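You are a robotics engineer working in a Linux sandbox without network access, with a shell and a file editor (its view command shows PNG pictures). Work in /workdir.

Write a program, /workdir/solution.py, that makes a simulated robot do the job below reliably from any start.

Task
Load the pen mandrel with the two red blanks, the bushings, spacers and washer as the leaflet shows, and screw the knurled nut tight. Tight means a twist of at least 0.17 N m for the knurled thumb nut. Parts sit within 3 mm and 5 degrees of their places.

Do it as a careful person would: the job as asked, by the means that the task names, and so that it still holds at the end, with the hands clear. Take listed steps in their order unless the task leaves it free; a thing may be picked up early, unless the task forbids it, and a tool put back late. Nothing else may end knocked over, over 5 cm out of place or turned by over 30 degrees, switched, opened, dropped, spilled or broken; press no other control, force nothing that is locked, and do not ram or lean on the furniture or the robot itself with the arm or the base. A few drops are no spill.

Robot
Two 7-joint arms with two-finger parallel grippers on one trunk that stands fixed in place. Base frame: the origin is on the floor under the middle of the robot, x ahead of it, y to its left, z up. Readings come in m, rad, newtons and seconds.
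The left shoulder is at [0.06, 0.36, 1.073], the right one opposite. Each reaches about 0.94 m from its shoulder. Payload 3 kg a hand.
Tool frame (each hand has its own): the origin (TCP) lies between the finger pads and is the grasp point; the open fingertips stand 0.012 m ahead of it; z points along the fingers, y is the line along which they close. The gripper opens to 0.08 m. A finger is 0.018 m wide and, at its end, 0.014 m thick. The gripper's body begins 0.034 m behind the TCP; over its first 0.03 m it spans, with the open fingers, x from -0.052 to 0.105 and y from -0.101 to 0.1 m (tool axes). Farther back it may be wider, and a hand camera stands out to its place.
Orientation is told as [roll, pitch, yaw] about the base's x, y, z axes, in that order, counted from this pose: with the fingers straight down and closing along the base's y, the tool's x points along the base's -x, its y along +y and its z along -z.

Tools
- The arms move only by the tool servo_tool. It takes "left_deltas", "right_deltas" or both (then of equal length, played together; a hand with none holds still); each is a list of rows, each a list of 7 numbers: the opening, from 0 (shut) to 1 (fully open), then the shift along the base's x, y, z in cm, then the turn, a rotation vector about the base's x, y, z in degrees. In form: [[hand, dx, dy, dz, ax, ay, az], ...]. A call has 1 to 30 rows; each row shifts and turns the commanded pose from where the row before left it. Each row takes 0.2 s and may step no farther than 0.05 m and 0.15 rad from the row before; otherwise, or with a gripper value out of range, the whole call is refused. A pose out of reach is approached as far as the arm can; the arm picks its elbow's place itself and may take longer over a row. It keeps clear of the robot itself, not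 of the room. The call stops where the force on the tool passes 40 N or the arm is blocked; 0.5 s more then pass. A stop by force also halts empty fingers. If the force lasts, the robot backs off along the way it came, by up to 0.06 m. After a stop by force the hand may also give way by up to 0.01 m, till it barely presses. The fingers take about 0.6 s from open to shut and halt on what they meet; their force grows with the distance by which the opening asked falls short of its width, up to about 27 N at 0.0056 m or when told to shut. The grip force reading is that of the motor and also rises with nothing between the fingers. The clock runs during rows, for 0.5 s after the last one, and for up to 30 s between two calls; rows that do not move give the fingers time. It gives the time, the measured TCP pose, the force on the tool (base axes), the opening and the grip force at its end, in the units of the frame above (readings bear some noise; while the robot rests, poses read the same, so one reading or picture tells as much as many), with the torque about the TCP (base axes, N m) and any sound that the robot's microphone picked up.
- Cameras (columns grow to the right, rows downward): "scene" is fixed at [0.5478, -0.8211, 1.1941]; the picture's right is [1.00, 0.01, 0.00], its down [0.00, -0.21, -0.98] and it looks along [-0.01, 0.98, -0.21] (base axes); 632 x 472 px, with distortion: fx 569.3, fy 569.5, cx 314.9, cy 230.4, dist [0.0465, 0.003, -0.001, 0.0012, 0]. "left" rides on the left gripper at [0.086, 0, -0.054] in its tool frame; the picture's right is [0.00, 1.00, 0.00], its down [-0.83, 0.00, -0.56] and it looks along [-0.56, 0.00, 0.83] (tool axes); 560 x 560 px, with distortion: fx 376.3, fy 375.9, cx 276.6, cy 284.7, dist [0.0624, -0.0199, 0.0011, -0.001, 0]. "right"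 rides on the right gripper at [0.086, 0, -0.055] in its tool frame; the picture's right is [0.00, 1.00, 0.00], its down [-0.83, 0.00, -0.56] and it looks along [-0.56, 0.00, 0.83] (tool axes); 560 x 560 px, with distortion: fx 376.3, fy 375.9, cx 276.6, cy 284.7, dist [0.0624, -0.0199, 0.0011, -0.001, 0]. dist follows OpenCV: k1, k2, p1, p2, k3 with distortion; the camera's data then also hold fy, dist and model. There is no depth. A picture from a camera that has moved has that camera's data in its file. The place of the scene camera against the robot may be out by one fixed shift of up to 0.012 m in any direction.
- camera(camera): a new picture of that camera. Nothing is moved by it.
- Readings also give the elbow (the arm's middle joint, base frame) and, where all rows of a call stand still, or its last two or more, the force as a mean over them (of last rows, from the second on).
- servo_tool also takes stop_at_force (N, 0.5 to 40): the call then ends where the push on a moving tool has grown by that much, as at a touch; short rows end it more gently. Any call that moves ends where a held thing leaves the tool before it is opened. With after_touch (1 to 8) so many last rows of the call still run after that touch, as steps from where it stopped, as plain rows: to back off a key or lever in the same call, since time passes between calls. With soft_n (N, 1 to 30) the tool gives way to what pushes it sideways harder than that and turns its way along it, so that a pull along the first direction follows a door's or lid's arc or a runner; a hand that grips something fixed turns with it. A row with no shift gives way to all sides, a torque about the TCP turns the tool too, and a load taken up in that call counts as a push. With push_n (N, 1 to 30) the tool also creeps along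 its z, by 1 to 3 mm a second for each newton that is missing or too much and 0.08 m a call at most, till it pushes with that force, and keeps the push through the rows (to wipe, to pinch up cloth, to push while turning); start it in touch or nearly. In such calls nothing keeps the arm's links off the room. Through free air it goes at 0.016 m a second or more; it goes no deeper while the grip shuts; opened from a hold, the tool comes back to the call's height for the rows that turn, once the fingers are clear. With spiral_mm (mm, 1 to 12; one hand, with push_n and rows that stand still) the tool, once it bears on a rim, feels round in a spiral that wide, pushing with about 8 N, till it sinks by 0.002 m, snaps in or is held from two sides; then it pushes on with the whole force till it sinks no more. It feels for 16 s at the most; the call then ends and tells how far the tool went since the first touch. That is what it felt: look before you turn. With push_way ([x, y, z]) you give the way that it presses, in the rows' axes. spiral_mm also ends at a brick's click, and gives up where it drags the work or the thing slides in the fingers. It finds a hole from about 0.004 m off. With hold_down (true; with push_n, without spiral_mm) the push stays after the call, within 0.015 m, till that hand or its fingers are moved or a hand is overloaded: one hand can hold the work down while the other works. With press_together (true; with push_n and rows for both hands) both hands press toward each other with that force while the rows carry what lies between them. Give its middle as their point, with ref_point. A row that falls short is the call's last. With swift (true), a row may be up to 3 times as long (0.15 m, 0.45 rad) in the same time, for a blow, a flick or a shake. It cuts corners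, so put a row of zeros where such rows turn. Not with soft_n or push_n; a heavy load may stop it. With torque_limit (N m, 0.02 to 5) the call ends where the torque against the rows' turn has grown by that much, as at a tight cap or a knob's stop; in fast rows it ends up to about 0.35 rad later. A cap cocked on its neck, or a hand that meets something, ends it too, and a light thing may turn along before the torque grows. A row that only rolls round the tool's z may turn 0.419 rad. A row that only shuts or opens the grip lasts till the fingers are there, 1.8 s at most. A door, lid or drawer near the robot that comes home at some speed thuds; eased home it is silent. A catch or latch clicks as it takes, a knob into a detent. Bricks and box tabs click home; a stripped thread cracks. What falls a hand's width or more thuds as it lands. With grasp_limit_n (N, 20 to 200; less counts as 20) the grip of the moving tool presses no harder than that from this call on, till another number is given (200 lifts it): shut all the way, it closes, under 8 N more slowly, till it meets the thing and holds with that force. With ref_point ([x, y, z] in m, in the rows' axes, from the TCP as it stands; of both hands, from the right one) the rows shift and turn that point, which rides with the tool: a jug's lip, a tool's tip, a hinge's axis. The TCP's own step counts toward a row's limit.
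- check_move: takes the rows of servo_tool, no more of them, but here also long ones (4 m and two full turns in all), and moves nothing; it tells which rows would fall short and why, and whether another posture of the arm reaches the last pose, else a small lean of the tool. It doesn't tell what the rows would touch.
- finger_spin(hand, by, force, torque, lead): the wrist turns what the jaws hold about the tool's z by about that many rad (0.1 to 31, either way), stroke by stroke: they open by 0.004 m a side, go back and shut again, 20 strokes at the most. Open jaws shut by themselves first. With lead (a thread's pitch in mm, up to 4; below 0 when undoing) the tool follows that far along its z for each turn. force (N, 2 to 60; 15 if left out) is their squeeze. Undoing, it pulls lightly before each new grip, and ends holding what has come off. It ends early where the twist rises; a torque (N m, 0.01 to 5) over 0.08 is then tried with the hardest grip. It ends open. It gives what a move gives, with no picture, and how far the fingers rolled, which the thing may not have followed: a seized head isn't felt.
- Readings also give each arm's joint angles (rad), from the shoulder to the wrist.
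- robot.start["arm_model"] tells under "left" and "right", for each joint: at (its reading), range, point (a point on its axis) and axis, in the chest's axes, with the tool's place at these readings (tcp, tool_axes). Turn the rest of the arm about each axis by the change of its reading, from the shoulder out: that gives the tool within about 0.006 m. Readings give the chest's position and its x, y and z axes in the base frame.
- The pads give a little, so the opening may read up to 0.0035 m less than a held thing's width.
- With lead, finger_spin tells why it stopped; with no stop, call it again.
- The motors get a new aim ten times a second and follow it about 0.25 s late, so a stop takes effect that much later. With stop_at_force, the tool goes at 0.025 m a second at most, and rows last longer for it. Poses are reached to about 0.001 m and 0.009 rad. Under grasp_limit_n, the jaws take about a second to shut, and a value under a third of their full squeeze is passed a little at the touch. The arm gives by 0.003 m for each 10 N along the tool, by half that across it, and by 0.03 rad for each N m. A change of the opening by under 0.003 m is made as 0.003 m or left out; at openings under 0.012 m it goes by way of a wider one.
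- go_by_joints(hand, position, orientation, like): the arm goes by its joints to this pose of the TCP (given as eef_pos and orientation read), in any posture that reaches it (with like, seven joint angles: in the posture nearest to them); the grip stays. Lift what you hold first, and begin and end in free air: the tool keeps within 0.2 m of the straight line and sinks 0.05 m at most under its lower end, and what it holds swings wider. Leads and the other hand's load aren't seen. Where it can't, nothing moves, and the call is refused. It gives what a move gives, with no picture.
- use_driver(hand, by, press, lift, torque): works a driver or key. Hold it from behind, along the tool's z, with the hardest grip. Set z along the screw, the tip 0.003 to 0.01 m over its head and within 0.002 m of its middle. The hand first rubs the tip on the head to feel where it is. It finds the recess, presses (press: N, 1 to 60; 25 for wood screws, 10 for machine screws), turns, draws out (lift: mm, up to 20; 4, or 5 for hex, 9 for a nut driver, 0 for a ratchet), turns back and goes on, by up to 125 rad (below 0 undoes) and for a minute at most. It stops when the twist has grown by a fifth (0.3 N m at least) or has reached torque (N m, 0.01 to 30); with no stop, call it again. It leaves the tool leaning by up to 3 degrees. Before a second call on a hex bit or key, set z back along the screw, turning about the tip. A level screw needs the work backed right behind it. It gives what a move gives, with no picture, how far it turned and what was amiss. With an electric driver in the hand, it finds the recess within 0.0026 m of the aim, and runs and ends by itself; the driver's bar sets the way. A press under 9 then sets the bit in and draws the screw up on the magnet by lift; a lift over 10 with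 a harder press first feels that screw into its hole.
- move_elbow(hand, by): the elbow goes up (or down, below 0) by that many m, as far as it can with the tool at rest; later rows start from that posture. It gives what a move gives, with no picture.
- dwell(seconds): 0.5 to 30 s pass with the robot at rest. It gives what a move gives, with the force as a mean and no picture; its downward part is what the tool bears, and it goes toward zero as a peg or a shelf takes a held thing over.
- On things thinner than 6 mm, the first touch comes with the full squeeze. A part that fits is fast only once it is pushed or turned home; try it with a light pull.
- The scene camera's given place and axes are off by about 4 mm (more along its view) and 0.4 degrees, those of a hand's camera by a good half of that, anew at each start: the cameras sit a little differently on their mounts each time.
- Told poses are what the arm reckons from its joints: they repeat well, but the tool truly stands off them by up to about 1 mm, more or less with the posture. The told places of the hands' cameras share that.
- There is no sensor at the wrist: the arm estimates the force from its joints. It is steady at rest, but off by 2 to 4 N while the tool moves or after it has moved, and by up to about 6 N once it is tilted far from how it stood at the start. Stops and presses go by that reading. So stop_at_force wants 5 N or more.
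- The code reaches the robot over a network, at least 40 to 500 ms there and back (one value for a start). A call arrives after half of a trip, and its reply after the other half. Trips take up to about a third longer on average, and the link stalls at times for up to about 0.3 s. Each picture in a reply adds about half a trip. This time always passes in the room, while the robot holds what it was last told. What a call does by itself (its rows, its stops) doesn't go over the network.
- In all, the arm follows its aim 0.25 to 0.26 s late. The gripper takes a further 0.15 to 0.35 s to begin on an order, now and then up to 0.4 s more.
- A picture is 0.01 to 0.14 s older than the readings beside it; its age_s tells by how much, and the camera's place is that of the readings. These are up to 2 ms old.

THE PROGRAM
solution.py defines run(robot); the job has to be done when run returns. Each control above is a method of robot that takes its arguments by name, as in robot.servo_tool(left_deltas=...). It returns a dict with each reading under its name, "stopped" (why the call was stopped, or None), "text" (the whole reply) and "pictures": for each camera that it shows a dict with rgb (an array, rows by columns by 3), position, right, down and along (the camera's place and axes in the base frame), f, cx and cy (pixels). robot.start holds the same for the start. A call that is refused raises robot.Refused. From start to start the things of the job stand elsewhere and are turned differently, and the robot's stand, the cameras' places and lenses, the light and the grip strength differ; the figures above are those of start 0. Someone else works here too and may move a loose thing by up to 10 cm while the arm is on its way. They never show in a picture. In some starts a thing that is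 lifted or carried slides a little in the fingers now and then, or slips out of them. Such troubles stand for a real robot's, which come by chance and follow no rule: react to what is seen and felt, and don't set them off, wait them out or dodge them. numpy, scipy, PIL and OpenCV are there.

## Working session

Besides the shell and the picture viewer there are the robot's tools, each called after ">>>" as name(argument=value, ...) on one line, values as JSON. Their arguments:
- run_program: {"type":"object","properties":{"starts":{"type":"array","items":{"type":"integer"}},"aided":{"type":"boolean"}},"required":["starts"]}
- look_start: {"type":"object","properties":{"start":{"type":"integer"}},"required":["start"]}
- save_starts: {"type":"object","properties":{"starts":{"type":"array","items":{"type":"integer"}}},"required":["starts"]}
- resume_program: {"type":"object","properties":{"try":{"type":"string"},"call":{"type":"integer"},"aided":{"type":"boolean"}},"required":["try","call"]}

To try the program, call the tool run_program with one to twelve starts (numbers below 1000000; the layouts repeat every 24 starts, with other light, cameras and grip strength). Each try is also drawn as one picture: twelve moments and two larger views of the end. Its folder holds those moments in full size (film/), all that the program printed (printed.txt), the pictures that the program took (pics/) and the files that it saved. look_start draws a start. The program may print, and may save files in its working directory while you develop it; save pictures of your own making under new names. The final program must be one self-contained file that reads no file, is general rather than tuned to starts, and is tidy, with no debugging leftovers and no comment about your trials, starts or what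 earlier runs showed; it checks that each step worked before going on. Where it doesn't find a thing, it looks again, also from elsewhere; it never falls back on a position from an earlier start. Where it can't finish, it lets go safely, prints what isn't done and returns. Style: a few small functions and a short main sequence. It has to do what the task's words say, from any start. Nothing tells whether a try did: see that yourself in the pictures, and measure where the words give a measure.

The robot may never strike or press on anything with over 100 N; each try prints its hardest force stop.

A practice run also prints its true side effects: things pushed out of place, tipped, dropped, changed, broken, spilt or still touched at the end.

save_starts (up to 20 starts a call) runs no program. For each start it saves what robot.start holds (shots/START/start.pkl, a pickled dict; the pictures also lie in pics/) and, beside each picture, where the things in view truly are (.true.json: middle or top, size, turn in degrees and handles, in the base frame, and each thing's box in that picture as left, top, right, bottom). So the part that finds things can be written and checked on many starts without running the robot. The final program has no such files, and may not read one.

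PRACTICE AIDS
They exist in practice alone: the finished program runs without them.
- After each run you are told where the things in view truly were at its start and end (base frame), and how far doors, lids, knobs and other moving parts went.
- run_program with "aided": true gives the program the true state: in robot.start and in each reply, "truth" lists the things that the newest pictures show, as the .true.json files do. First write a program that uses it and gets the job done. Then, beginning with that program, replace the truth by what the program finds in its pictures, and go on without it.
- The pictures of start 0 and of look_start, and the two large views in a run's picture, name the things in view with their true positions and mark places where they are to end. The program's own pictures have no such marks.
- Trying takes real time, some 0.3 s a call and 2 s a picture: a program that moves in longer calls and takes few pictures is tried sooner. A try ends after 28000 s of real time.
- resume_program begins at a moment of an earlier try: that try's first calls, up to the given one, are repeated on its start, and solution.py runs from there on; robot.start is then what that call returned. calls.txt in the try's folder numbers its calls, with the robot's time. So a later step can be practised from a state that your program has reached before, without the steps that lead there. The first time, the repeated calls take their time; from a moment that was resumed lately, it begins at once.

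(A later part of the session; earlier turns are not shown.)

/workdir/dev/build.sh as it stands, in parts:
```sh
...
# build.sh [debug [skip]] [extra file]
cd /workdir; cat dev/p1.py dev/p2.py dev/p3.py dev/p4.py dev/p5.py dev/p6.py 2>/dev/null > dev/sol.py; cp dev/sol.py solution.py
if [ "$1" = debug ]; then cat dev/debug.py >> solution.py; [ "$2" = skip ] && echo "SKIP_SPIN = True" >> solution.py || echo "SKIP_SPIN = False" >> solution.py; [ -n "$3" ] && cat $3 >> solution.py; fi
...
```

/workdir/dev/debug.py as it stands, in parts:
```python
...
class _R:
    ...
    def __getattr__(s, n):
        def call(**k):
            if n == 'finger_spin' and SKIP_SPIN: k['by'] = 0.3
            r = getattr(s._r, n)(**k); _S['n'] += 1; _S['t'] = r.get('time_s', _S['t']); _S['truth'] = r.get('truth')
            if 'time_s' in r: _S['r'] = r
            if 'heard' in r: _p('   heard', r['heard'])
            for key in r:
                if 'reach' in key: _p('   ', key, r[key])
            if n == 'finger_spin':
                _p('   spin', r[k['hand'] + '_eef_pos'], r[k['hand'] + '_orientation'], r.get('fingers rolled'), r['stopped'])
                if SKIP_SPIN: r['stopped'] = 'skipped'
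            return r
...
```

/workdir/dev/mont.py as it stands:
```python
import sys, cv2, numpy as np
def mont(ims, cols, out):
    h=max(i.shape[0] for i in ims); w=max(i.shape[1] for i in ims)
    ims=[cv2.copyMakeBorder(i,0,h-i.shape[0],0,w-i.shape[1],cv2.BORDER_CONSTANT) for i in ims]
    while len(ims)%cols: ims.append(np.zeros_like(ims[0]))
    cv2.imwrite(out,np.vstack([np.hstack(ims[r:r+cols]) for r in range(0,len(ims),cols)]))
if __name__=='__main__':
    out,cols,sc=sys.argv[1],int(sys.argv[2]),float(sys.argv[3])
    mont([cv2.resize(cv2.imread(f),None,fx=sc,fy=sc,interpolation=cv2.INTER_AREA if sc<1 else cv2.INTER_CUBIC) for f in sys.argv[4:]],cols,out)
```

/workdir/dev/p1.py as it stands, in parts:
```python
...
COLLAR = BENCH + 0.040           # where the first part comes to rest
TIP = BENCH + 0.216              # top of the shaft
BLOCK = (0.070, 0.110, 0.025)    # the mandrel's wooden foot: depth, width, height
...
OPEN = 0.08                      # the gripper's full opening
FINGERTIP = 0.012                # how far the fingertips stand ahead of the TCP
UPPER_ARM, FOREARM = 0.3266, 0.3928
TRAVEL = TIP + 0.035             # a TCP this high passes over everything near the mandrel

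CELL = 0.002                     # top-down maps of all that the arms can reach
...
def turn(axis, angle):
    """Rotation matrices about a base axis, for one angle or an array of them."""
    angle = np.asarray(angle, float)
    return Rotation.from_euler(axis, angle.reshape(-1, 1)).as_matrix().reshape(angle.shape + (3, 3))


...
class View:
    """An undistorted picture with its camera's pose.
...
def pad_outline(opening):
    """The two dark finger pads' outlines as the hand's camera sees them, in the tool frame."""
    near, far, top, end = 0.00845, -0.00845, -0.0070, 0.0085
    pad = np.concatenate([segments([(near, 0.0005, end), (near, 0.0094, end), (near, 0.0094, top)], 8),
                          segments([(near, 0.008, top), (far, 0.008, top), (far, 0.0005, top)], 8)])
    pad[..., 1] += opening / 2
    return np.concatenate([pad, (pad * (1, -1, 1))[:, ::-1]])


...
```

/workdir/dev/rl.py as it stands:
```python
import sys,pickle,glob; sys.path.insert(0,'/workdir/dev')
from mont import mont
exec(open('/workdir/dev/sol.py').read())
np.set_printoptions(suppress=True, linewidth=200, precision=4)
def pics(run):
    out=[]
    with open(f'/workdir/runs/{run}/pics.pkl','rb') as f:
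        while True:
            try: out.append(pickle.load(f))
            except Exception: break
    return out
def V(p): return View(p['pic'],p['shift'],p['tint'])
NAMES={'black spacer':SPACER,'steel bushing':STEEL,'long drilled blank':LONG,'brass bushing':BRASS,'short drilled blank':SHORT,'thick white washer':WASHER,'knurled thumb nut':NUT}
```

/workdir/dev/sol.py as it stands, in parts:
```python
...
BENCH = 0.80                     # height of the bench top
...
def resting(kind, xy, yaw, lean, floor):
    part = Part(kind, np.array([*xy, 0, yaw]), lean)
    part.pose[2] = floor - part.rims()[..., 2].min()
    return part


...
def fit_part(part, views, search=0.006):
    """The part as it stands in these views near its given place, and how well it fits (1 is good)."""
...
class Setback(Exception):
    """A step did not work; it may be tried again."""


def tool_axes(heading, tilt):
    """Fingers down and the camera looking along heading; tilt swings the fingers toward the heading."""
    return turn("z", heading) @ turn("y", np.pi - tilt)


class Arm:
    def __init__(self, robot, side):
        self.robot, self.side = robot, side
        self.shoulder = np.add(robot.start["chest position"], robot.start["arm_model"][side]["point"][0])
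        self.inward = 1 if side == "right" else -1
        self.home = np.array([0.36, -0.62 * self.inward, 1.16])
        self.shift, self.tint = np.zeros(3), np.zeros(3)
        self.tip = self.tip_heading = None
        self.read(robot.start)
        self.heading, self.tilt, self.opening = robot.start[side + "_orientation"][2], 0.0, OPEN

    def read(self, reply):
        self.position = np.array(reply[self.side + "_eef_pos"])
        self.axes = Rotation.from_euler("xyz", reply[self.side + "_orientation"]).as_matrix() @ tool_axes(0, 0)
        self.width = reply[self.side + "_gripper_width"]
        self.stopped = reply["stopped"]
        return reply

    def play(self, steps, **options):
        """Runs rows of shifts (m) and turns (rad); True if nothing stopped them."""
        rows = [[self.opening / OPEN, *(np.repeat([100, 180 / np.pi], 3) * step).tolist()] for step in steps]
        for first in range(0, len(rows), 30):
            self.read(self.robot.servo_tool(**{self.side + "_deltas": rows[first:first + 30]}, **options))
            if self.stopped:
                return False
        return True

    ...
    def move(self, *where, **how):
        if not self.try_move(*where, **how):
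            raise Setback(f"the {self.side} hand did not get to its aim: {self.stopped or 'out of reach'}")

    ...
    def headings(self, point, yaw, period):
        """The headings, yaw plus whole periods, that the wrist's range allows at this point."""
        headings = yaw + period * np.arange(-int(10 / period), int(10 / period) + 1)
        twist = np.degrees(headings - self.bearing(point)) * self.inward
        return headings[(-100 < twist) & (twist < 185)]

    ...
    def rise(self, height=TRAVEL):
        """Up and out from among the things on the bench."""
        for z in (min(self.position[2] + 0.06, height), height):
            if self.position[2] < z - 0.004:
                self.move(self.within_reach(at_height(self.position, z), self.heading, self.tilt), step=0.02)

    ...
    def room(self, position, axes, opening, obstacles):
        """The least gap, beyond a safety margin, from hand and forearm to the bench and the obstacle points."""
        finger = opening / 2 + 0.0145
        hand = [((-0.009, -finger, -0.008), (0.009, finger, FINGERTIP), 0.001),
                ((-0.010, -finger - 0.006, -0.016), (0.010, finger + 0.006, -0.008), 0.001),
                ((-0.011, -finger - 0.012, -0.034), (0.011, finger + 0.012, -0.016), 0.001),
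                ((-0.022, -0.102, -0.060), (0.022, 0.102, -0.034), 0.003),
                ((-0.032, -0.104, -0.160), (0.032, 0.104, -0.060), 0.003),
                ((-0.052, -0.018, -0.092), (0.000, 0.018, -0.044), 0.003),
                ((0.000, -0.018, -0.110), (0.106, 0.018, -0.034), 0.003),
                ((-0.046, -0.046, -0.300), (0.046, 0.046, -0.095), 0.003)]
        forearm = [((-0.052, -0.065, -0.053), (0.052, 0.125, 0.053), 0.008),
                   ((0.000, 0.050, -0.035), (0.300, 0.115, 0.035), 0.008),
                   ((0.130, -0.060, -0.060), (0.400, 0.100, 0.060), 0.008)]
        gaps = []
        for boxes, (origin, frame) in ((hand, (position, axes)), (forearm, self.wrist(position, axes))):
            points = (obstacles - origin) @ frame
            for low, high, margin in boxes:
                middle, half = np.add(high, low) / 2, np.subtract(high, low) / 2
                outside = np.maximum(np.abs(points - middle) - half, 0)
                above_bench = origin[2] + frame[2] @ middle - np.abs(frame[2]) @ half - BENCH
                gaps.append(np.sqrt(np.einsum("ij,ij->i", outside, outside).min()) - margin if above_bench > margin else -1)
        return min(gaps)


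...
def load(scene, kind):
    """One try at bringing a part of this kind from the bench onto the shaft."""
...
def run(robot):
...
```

View /workdir/tmp/a.png

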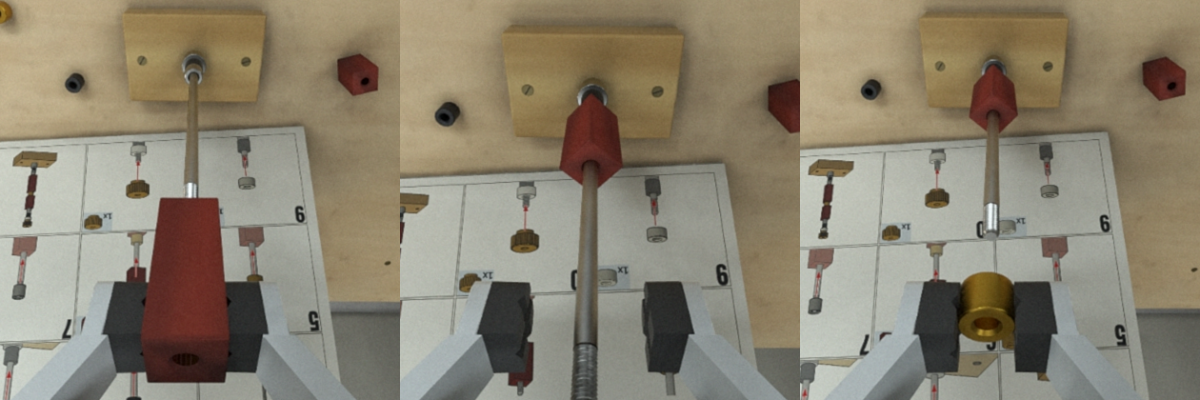

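```bash
cd /workdir
cat > dev/t_cal.py <<'EOF'
exec(open('dev/rl.py').read())
import re
from multiprocessing import Pool
def one(run):
    rows=[]
    for p in pics(run[5:]):
        m=re.match(r'pick \(<([a-z ]+) \[\s*(\S+)\s+(\S+)',p['tag'])
        if not m or p['width']>0.05 or p['axes'][2,2]>-0.999: continue
        xy=np.array([float(m[2]),float(m[3])])
        for t in p['truth'] or []:
            k=NAMES.get(t['name'])
            if k and k.name==m[1] and np.linalg.norm(xy-t['centre'][:2])<0.006 and t['tilt']==0 and p['width']>k.width+0.005 and np.linalg.norm(xy-p['pos'][:2])<0.04:
                v=V(p); part=resting(k,xy,np.radians(t['yaw']),0,BENCH)
                f,s=fit_part(part,[v]); e=(np.array([*t['centre'][:2],f.pose[2]])-f.pose[:3])@p['axes']
                d=(f.pose[:3]-v.position)@p['axes']
                rows.append((run,p['side'],k.name,-d[0]/d[2],e[0]*1000,e[1]*1000,s))
    return rows
cv2.setNumThreads(1)
rows=sum(Pool(8).map(one,sorted(glob.glob(sys.argv[1]))),[])
for k in set(r[2] for r in rows):
    a=np.array([r[3:] for r in rows if r[2]==k]); print(k.ljust(14),end='')
    for lo,hi in ((0,.4),(.4,.65),(.65,1),(1,2)):
        b=a[(a[:,0]>lo)&(a[:,0]<hi)]
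        if len(b): print(f"| {b[:,0].mean():.2f} x {b[:,1].mean():.2f}±{b[:,1].std():.2f} y {b[:,2].mean():.2f}±{b[:,2].std():.2f} min {b[:,3].min():.2f}",end='')
    print()
EOF
nproc; OMP_NUM_THREADS=1 python3 dev/t_cal.py 'runs/00[89]_*'
```

```text
2
brass bushing | 0.29 x 0.48±0.77 y 0.60±0.81 min 1.12| 0.52 x 0.69±0.58 y 0.40±0.44 min 1.15| 0.78 x 0.58±0.61 y 0.14±0.40 min 1.13| 1.37 x 1.47±0.88 y -0.18±0.40 min 1.00
short blank   | 0.29 x 0.29±0.74 y 0.40±0.77 min 0.98| 0.51 x 0.67±0.55 y 0.19±0.51 min 1.13| 0.76 x 0.98±0.66 y 0.07±0.49 min 1.20| 1.30 x 1.62±0.79 y 0.05±0.47 min 1.13
long blank    | 0.30 x 0.33±0.80 y 0.41±0.68 min 1.04| 0.49 x 0.68±0.65 y 0.15±0.46 min 1.15| 0.72 x 0.83±0.72 y 0.00±0.54 min 1.16| 1.17 x 1.44±0.79 y -0.08±0.42 min 1.15
white washer  | 0.29 x 0.78±0.82 y 0.99±0.66 min 1.19| 0.52 x 0.80±0.62 y 0.76±0.61 min 0.97| 0.77 x 0.88±0.64 y 0.69±0.64 min 0.86| 1.35 x 1.87±0.78 y 0.43±0.49 min 0.78
steel bushing | 0.28 x -0.07±0.69 y 0.29±0.81 min 0.84| 0.52 x 0.33±0.74 y 0.24±0.53 min 1.08| 0.79 x 0.36±0.77 y 0.27±0.53 min 1.05| 1.36 x 0.56±0.83 y 0.10±0.42 min 0.73
black spacer  | 0.29 x 0.23±0.95 y 0.58±0.69 min 0.87| 0.52 x 0.59±0.80 y 0.43±0.57 min 0.66| 0.79 x 0.93±0.72 y 0.28±0.47 min 0.55| 1.38 x 1.54±1.24 y 0.09±0.57 min 0.25
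thumb nut     | 0.29 x 0.21±0.88 y 0.60±0.69 min 1.11| 0.52 x 0.33±0.66 y 0.32±0.37 min 1.14| 0.80 x 0.59±0.80 y 0.26±0.48 min 1.10| 1.41 x 1.72±1.03 y 0.13±0.48 min 0.96
```

```bash
cd /workdir && mkdir -p dev/v1 && cp dev/p?.py dev/debug.py dev/v1/ && python3 - <<'EOF'
s=open('dev/p1.py').read()
s=s.replace("0.00845, -0.00845, -0.0070, 0.0085","0.00845, -0.00845, -0.00585, 0.00965")
s=s.replace("TIP = BENCH + 0.216 ","TIP = BENCH + 0.215 ")
s=s.replace("""UPPER_ARM, FOREARM = 0.3266, 0.3928
TRAVEL = TIP + 0.035             # a TCP this high passes over everything near the mandrel
""","""ARM_LENGTH = 0.712               # from shoulder to wrist, with the elbow not quite straight
""")
open('dev/p1.py','w').write(s)
EOF
cat > dev/p4.py <<'EOF'


# ---------------------------------------------------------------- the arms
# A pose is the TCP's x, y, z, the heading in which the hand's camera looks, and the fingers' tilt toward it.

class Setback(Exception):
    """A step did not work; it may be tried again."""


def tool_axes(heading, tilt):
    return turn("z", heading) @ turn("y", np.pi - tilt)


def raised(pose, by):
    return pose + np.multiply.outer(by, (0, 0, 1, 0, 0))


def clear_height(tilt):
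    """The TCP's height at which a hand with this tilt passes over the shaft."""
    return TIP + 0.022 + np.maximum(0.015, 0.106 * np.sin(tilt) - 0.034 * np.cos(tilt))


class Arm:
    # Boxes (low corner, high corner, safety margin) round one half of the hand, and round the forearm.
    HAND = [((-0.022, 0, -0.060), (0.022, 0.102, -0.034), 0.003), ((-0.032, 0, -0.160), (0.032, 0.104, -0.060), 0.003),
            ((-0.052, 0, -0.092), (0.000, 0.018, -0.044), 0.002), ((0.000, 0, -0.110), (0.106, 0.018, -0.034), 0.002),
            ((-0.046, 0, -0.300), (0.046, 0.046, -0.095), 0.003)]
    FOREARM = [((-0.052, -0.065, -0.053), (0.052, 0.125, 0.053), 0.008),
               ((0.000, 0.050, -0.035), (0.300, 0.115, 0.035), 0.008),
               ((0.130, -0.060, -0.060), (0.400, 0.100, 0.060), 0.008)]

    def __init__(self, robot, side):
        self.robot, self.side, self.inward = robot, side, 1 if side == "right" else -1
        self.model = {key: np.array(value) for key, value in robot.start["arm_model"][side].items()}
        self.chest = np.array(robot.start["chest position"])
        self.shoulder = self.chest + self.model["point"][0]
        self.shift, self.tint, self.tip, self.opening = np.zeros(3), np.zeros(3), None, OPEN
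        self.read(robot.start)
        self.attitude = np.array([robot.start[side + "_orientation"][2], 0.0])

    def read(self, reply):
        self.position = np.array(reply[self.side + "_eef_pos"])
        self.axes = Rotation.from_euler("xyz", reply[self.side + "_orientation"]).as_matrix() @ tool_axes(0, 0)
        self.width, self.stopped = reply[self.side + "_gripper_width"], reply["stopped"]
        return reply

    @property
    def pose(self):
        return np.append(self.position, self.attitude)

    def bearing(self, point):
        return np.arctan2(point[..., 1] - self.shoulder[1], point[..., 0] - self.shoulder[0])

    def headings(self, point, yaw, period):
        """The headings, yaw plus whole periods, that the wrist's range allows at this point."""
        headings = yaw + period * np.arange(-int(14 / period), int(14 / period) + 1)
        twist = np.degrees(headings - self.bearing(point)) * self.inward
        return headings[(-100 < twist) & (twist < 200)]

    def chain(self, joints):
        """For n postures: a point on each joint's axis, these axes, the TCP and the tool's axes."""
        turned, moved, points, pins = np.tile(np.eye(3), (len(joints), 1, 1)), self.chest, [], []
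        for point, axis, angles in zip(self.model["point"], self.model["axis"], (joints - self.model["at"]).T):
            points.append(turned @ point + moved)
            pins.append(turned @ axis)
            turned = turned @ Rotation.from_rotvec(np.outer(angles, axis)).as_matrix()
            moved = points[-1] - turned @ point
        tool = turned @ self.model["tcp"] + moved, turned @ self.model["tool_axes"].T
        return np.stack(points, 1), np.stack(pins, 1), *tool

    def solve(self, poses, swivels=0.0, joints=None):
        """Postures for n poses, near given ones or with the elbow swung out so far, and which of them are valid."""
        if joints is None:
            ahead, roll = self.bearing(poses) * self.inward, (self.bearing(poses) - poses[:, 3]) * self.inward
            joints = np.stack(np.broadcast_arrays(ahead - swivels, 0.5, swivels, 1.8, 0, 1.1, roll), 1)
        axes = tool_axes(poses[:, 3], poses[:, 4])
        for _ in range(20):
            points, pins, tcp, tool = self.chain(joints)
            miss = np.hstack([poses[:, :3] - tcp, 0.3 * Rotation.from_matrix(axes @ tool.swapaxes(1, 2)).as_rotvec()])
            rates = np.concatenate([np.cross(pins, tcp[:, None] - points), 0.3 * pins], 2)
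            step = (rates @ np.linalg.solve(rates.swapaxes(1, 2) @ rates + 1e-4 * np.eye(6), miss[..., None]))[..., 0]
            joints = joints + step / np.maximum(1, np.abs(step).max(1, keepdims=True) / 0.25)
        low, high = self.model["range"].T
        inside = ((joints > low + 0.08) & (joints < high - 0.08)).all(1) & (joints[:, 3] > 0.66)
        return joints, inside & (np.abs(miss).max(1) < 0.0005)

    def within_reach(self, poses):
        """The poses, drawn toward the shoulder as far as the arm's length demands."""
        fingers = tool_axes(poses[..., 3], poses[..., 4])[..., 2]
        poses, outward = poses.copy(), turn("z", self.bearing(poses))[..., 0]
        for _ in range(4):
            hub = poses[..., :3] - 0.207 * fingers - self.shoulder
            span = np.hypot((hub * fingers).sum(-1), np.linalg.norm(np.cross(hub, fingers), axis=-1) - 0.088)
            poses[..., :3] -= outward * np.maximum(span - ARM_LENGTH, 0)[..., None]
        return poses

    def above(self, poses, extra=0.0):
        """The poses, lifted clear of everything on the bench."""
        lift = np.maximum(clear_height(poses[..., 4]) + extra - poses[..., 2], 0)
        return self.within_reach(raised(poses, lift))

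    def room(self, joints, opening, obstacles):
        """The least gap, beyond a safety margin, from hand and forearm to the obstacle points; -1 on the bench."""
        points, pins, tcp, tool = (value[0] for value in self.chain(joints[None]))
        jaw = opening / 2
        fingers = [((-0.009, jaw, -0.008), (0.009, jaw + 0.0145, FINGERTIP), 0.001),
                   ((-0.010, jaw, -0.016), (0.010, jaw + 0.0205, -0.008), 0.001),
                   ((-0.011, jaw, -0.034), (0.011, jaw + 0.0265, -0.016), 0.001)]
        wrist = np.stack([-pins[4], pins[5] * self.inward, np.cross(pins[4], pins[5])], 1)
        gaps = []
        for boxes, origin, frame in ((fingers + self.HAND, tcp, tool), (fingers + self.HAND, tcp, tool * (1, -1, 1)),
                                     (self.FOREARM, points[5], wrist)):
            local = (obstacles - origin) @ frame
            for low, high, margin in boxes:
                middle, half = np.add(high, low) / 2, np.subtract(high, low) / 2
                if origin[2] + frame[2] @ middle - np.abs(frame[2]) @ half < BENCH + margin:
                    return -1
                outside = np.maximum(np.abs(local - middle) - half, 0)
                gaps.append(np.sqrt(np.einsum("ij,ij->i", outside, outside).min()) - margin)
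        return min(gaps)

    def play(self, steps, **options):
        """Runs rows of shifts (m) and turns (rad); True if nothing stopped them."""
        rows = [[self.opening / OPEN, *(np.repeat([100, 180 / np.pi], 3) * step).tolist()] for step in steps]
        for first in range(0, len(rows), 30):
            self.read(self.robot.servo_tool(**{self.side + "_deltas": rows[first:first + 30]}, **options))
            if self.stopped:
                return False
        return True

    def try_move(self, *aims, step=0.04, **options):
        """Straight moves through these poses; True if the hand got to the last one unhindered."""
        path = [self.pose]
        for aim in aims:
            change = aim - path[-1]
            count = int(max(np.linalg.norm(change[:3]) / step, np.linalg.norm(change[3:]) / 0.125)) + 1
            path += list(np.linspace(path[-1], aim, count + 1)[1:])
        axes = [self.axes] + [tool_axes(*pose[3:]) for pose in path[1:]]
        turns = [Rotation.from_matrix(b @ a.T).as_rotvec() for a, b in zip(axes, axes[1:])]
        steps = list(np.hstack([np.diff(path, axis=0)[:, :3], turns]))
        pieces = int(np.linalg.norm(turns[0]) / 0.145) + 1
        free = self.play([steps[0] / pieces] * pieces + steps[1:] + [np.zeros(6)], **options)
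        self.attitude = min(path[::-1], key=lambda pose: np.linalg.norm(tool_axes(*pose[3:]) - self.axes))[3:]
        return free and np.linalg.norm(self.pose - aims[-1]) < 0.01

    def move(self, *aims, **how):
        if not self.try_move(*aims, **how):
            raise Setback(f"the {self.side} hand did not get to its aim: {self.stopped or 'out of reach'}")

    def rise(self, extra=0.0):
        """Up and out from among the things on the bench."""
        top = self.above(self.pose, extra)
        if top[2] > self.position[2] + 0.004:
            self.move(self.within_reach(raised(self.pose, min(0.06, top[2] - self.position[2]))), top, step=0.025)

    def go(self, pose, joints=None):
        """The empty hand goes over everything to a high pose, and the arm takes the posture planned for it."""
        self.rise(HEADROOM + max(0, clear_height(pose[4]) - clear_height(self.attitude[1])))
        joints = self.solve(pose[None])[0][0] if joints is None else joints
        orientation = Rotation.from_matrix(tool_axes(*pose[3:]) @ tool_axes(0, 0).T).as_euler("xyz")
        self.read(self.robot.go_by_joints(hand=self.side, position=pose[:3].tolist(),
                                          orientation=orientation.tolist(), like=joints.tolist()))
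        if self.stopped:
            raise Setback(f"the {self.side} arm was stopped: {self.stopped}")
        self.attitude = pose[3:]

    def park(self):
        home = np.array([0.36, -0.62 * self.inward, 1.16, 0, 0])
        if np.linalg.norm(self.pose - home) > 0.02:
            self.go(home)

    def set_opening(self, opening):
        self.opening = opening
        self.play([np.zeros(6)] * 2)

    def holds(self, kind):
        return self.opening == 0 and abs(self.width - kind.width) < 0.002

    def look(self):
        return View(self.robot.camera(camera=self.side)["pictures"][self.side], self.shift, self.tint)
EOF
sed -i 's/^ARM_LENGTH = .*/&\nHEADROOM = 0.04                  # extra height for moves by the joints, which do not run straight/' dev/p1.py
python3 - <<'EOF'
import pickle
s=pickle.load(open('/workdir/shots/1/start.pkl','rb')); print(s['arm_model']['left']); print([pickle.load(open(f'/workdir/shots/{i}/start.pkl','rb'))['left_orientation'] for i in range(12)])
EOF
```

```text
{'at': [0.07278, -0.00524, 0.00698, 1.56556, 0.0, 1.58127, 0.08046], 'range': [[-2.86234, 2.86234], [-1.72788, 1.72788], [-2.86234, 2.86234], [0.10472, 3.03687], [-2.86234, 2.86234], [-0.57596, 3.12414], [-3.64774, 2.07694]], 'point': [[0.06, 0.36, 0.0], [0.06, 0.36, 0.0], [0.0583, 0.3601, 0.316], [0.1406, 0.3535, 0.3164], [0.5225, 0.323, 0.4029], [0.5225, 0.323, 0.4029], [0.6102, 0.316, 0.2959]], 'axis': [[0.0, 0.0, -1.0], [0.0727, 0.9974, 0.0], [0.0052, -0.0004, -1.0], [0.0797, 0.9968, 0.0], [-0.9968, 0.0797, -0.0104], [0.0797, 0.9968, 0.0], [0.0, 0.0, 1.0]], 'slides': [False, False, False, False, False, False, False], 'tcp': [0.6102, 0.316, 0.1959], 'tool_axes': [[-1.0, -0.0007, 0.0], [-0.0007, 1.0, 0.0], [0.0, 0.0, -1.0]]}
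[[0.0, 0.0, 0.0], [0.0, 0.0, 0.002], [0.0, -0.002, 0.002], [0.0, 0.0, 0.0], [0.0, 0.0, 0.0], [0.0, 0.0, 0.0], [-0.002, 0.0, 0.003], [0.0, 0.0, 0.0], [0.0, 0.0, 0.002], [0.0, 0.0, 0.0], [0.0, 0.0, 0.002], [0.0, 0.0, 0.0]]
```

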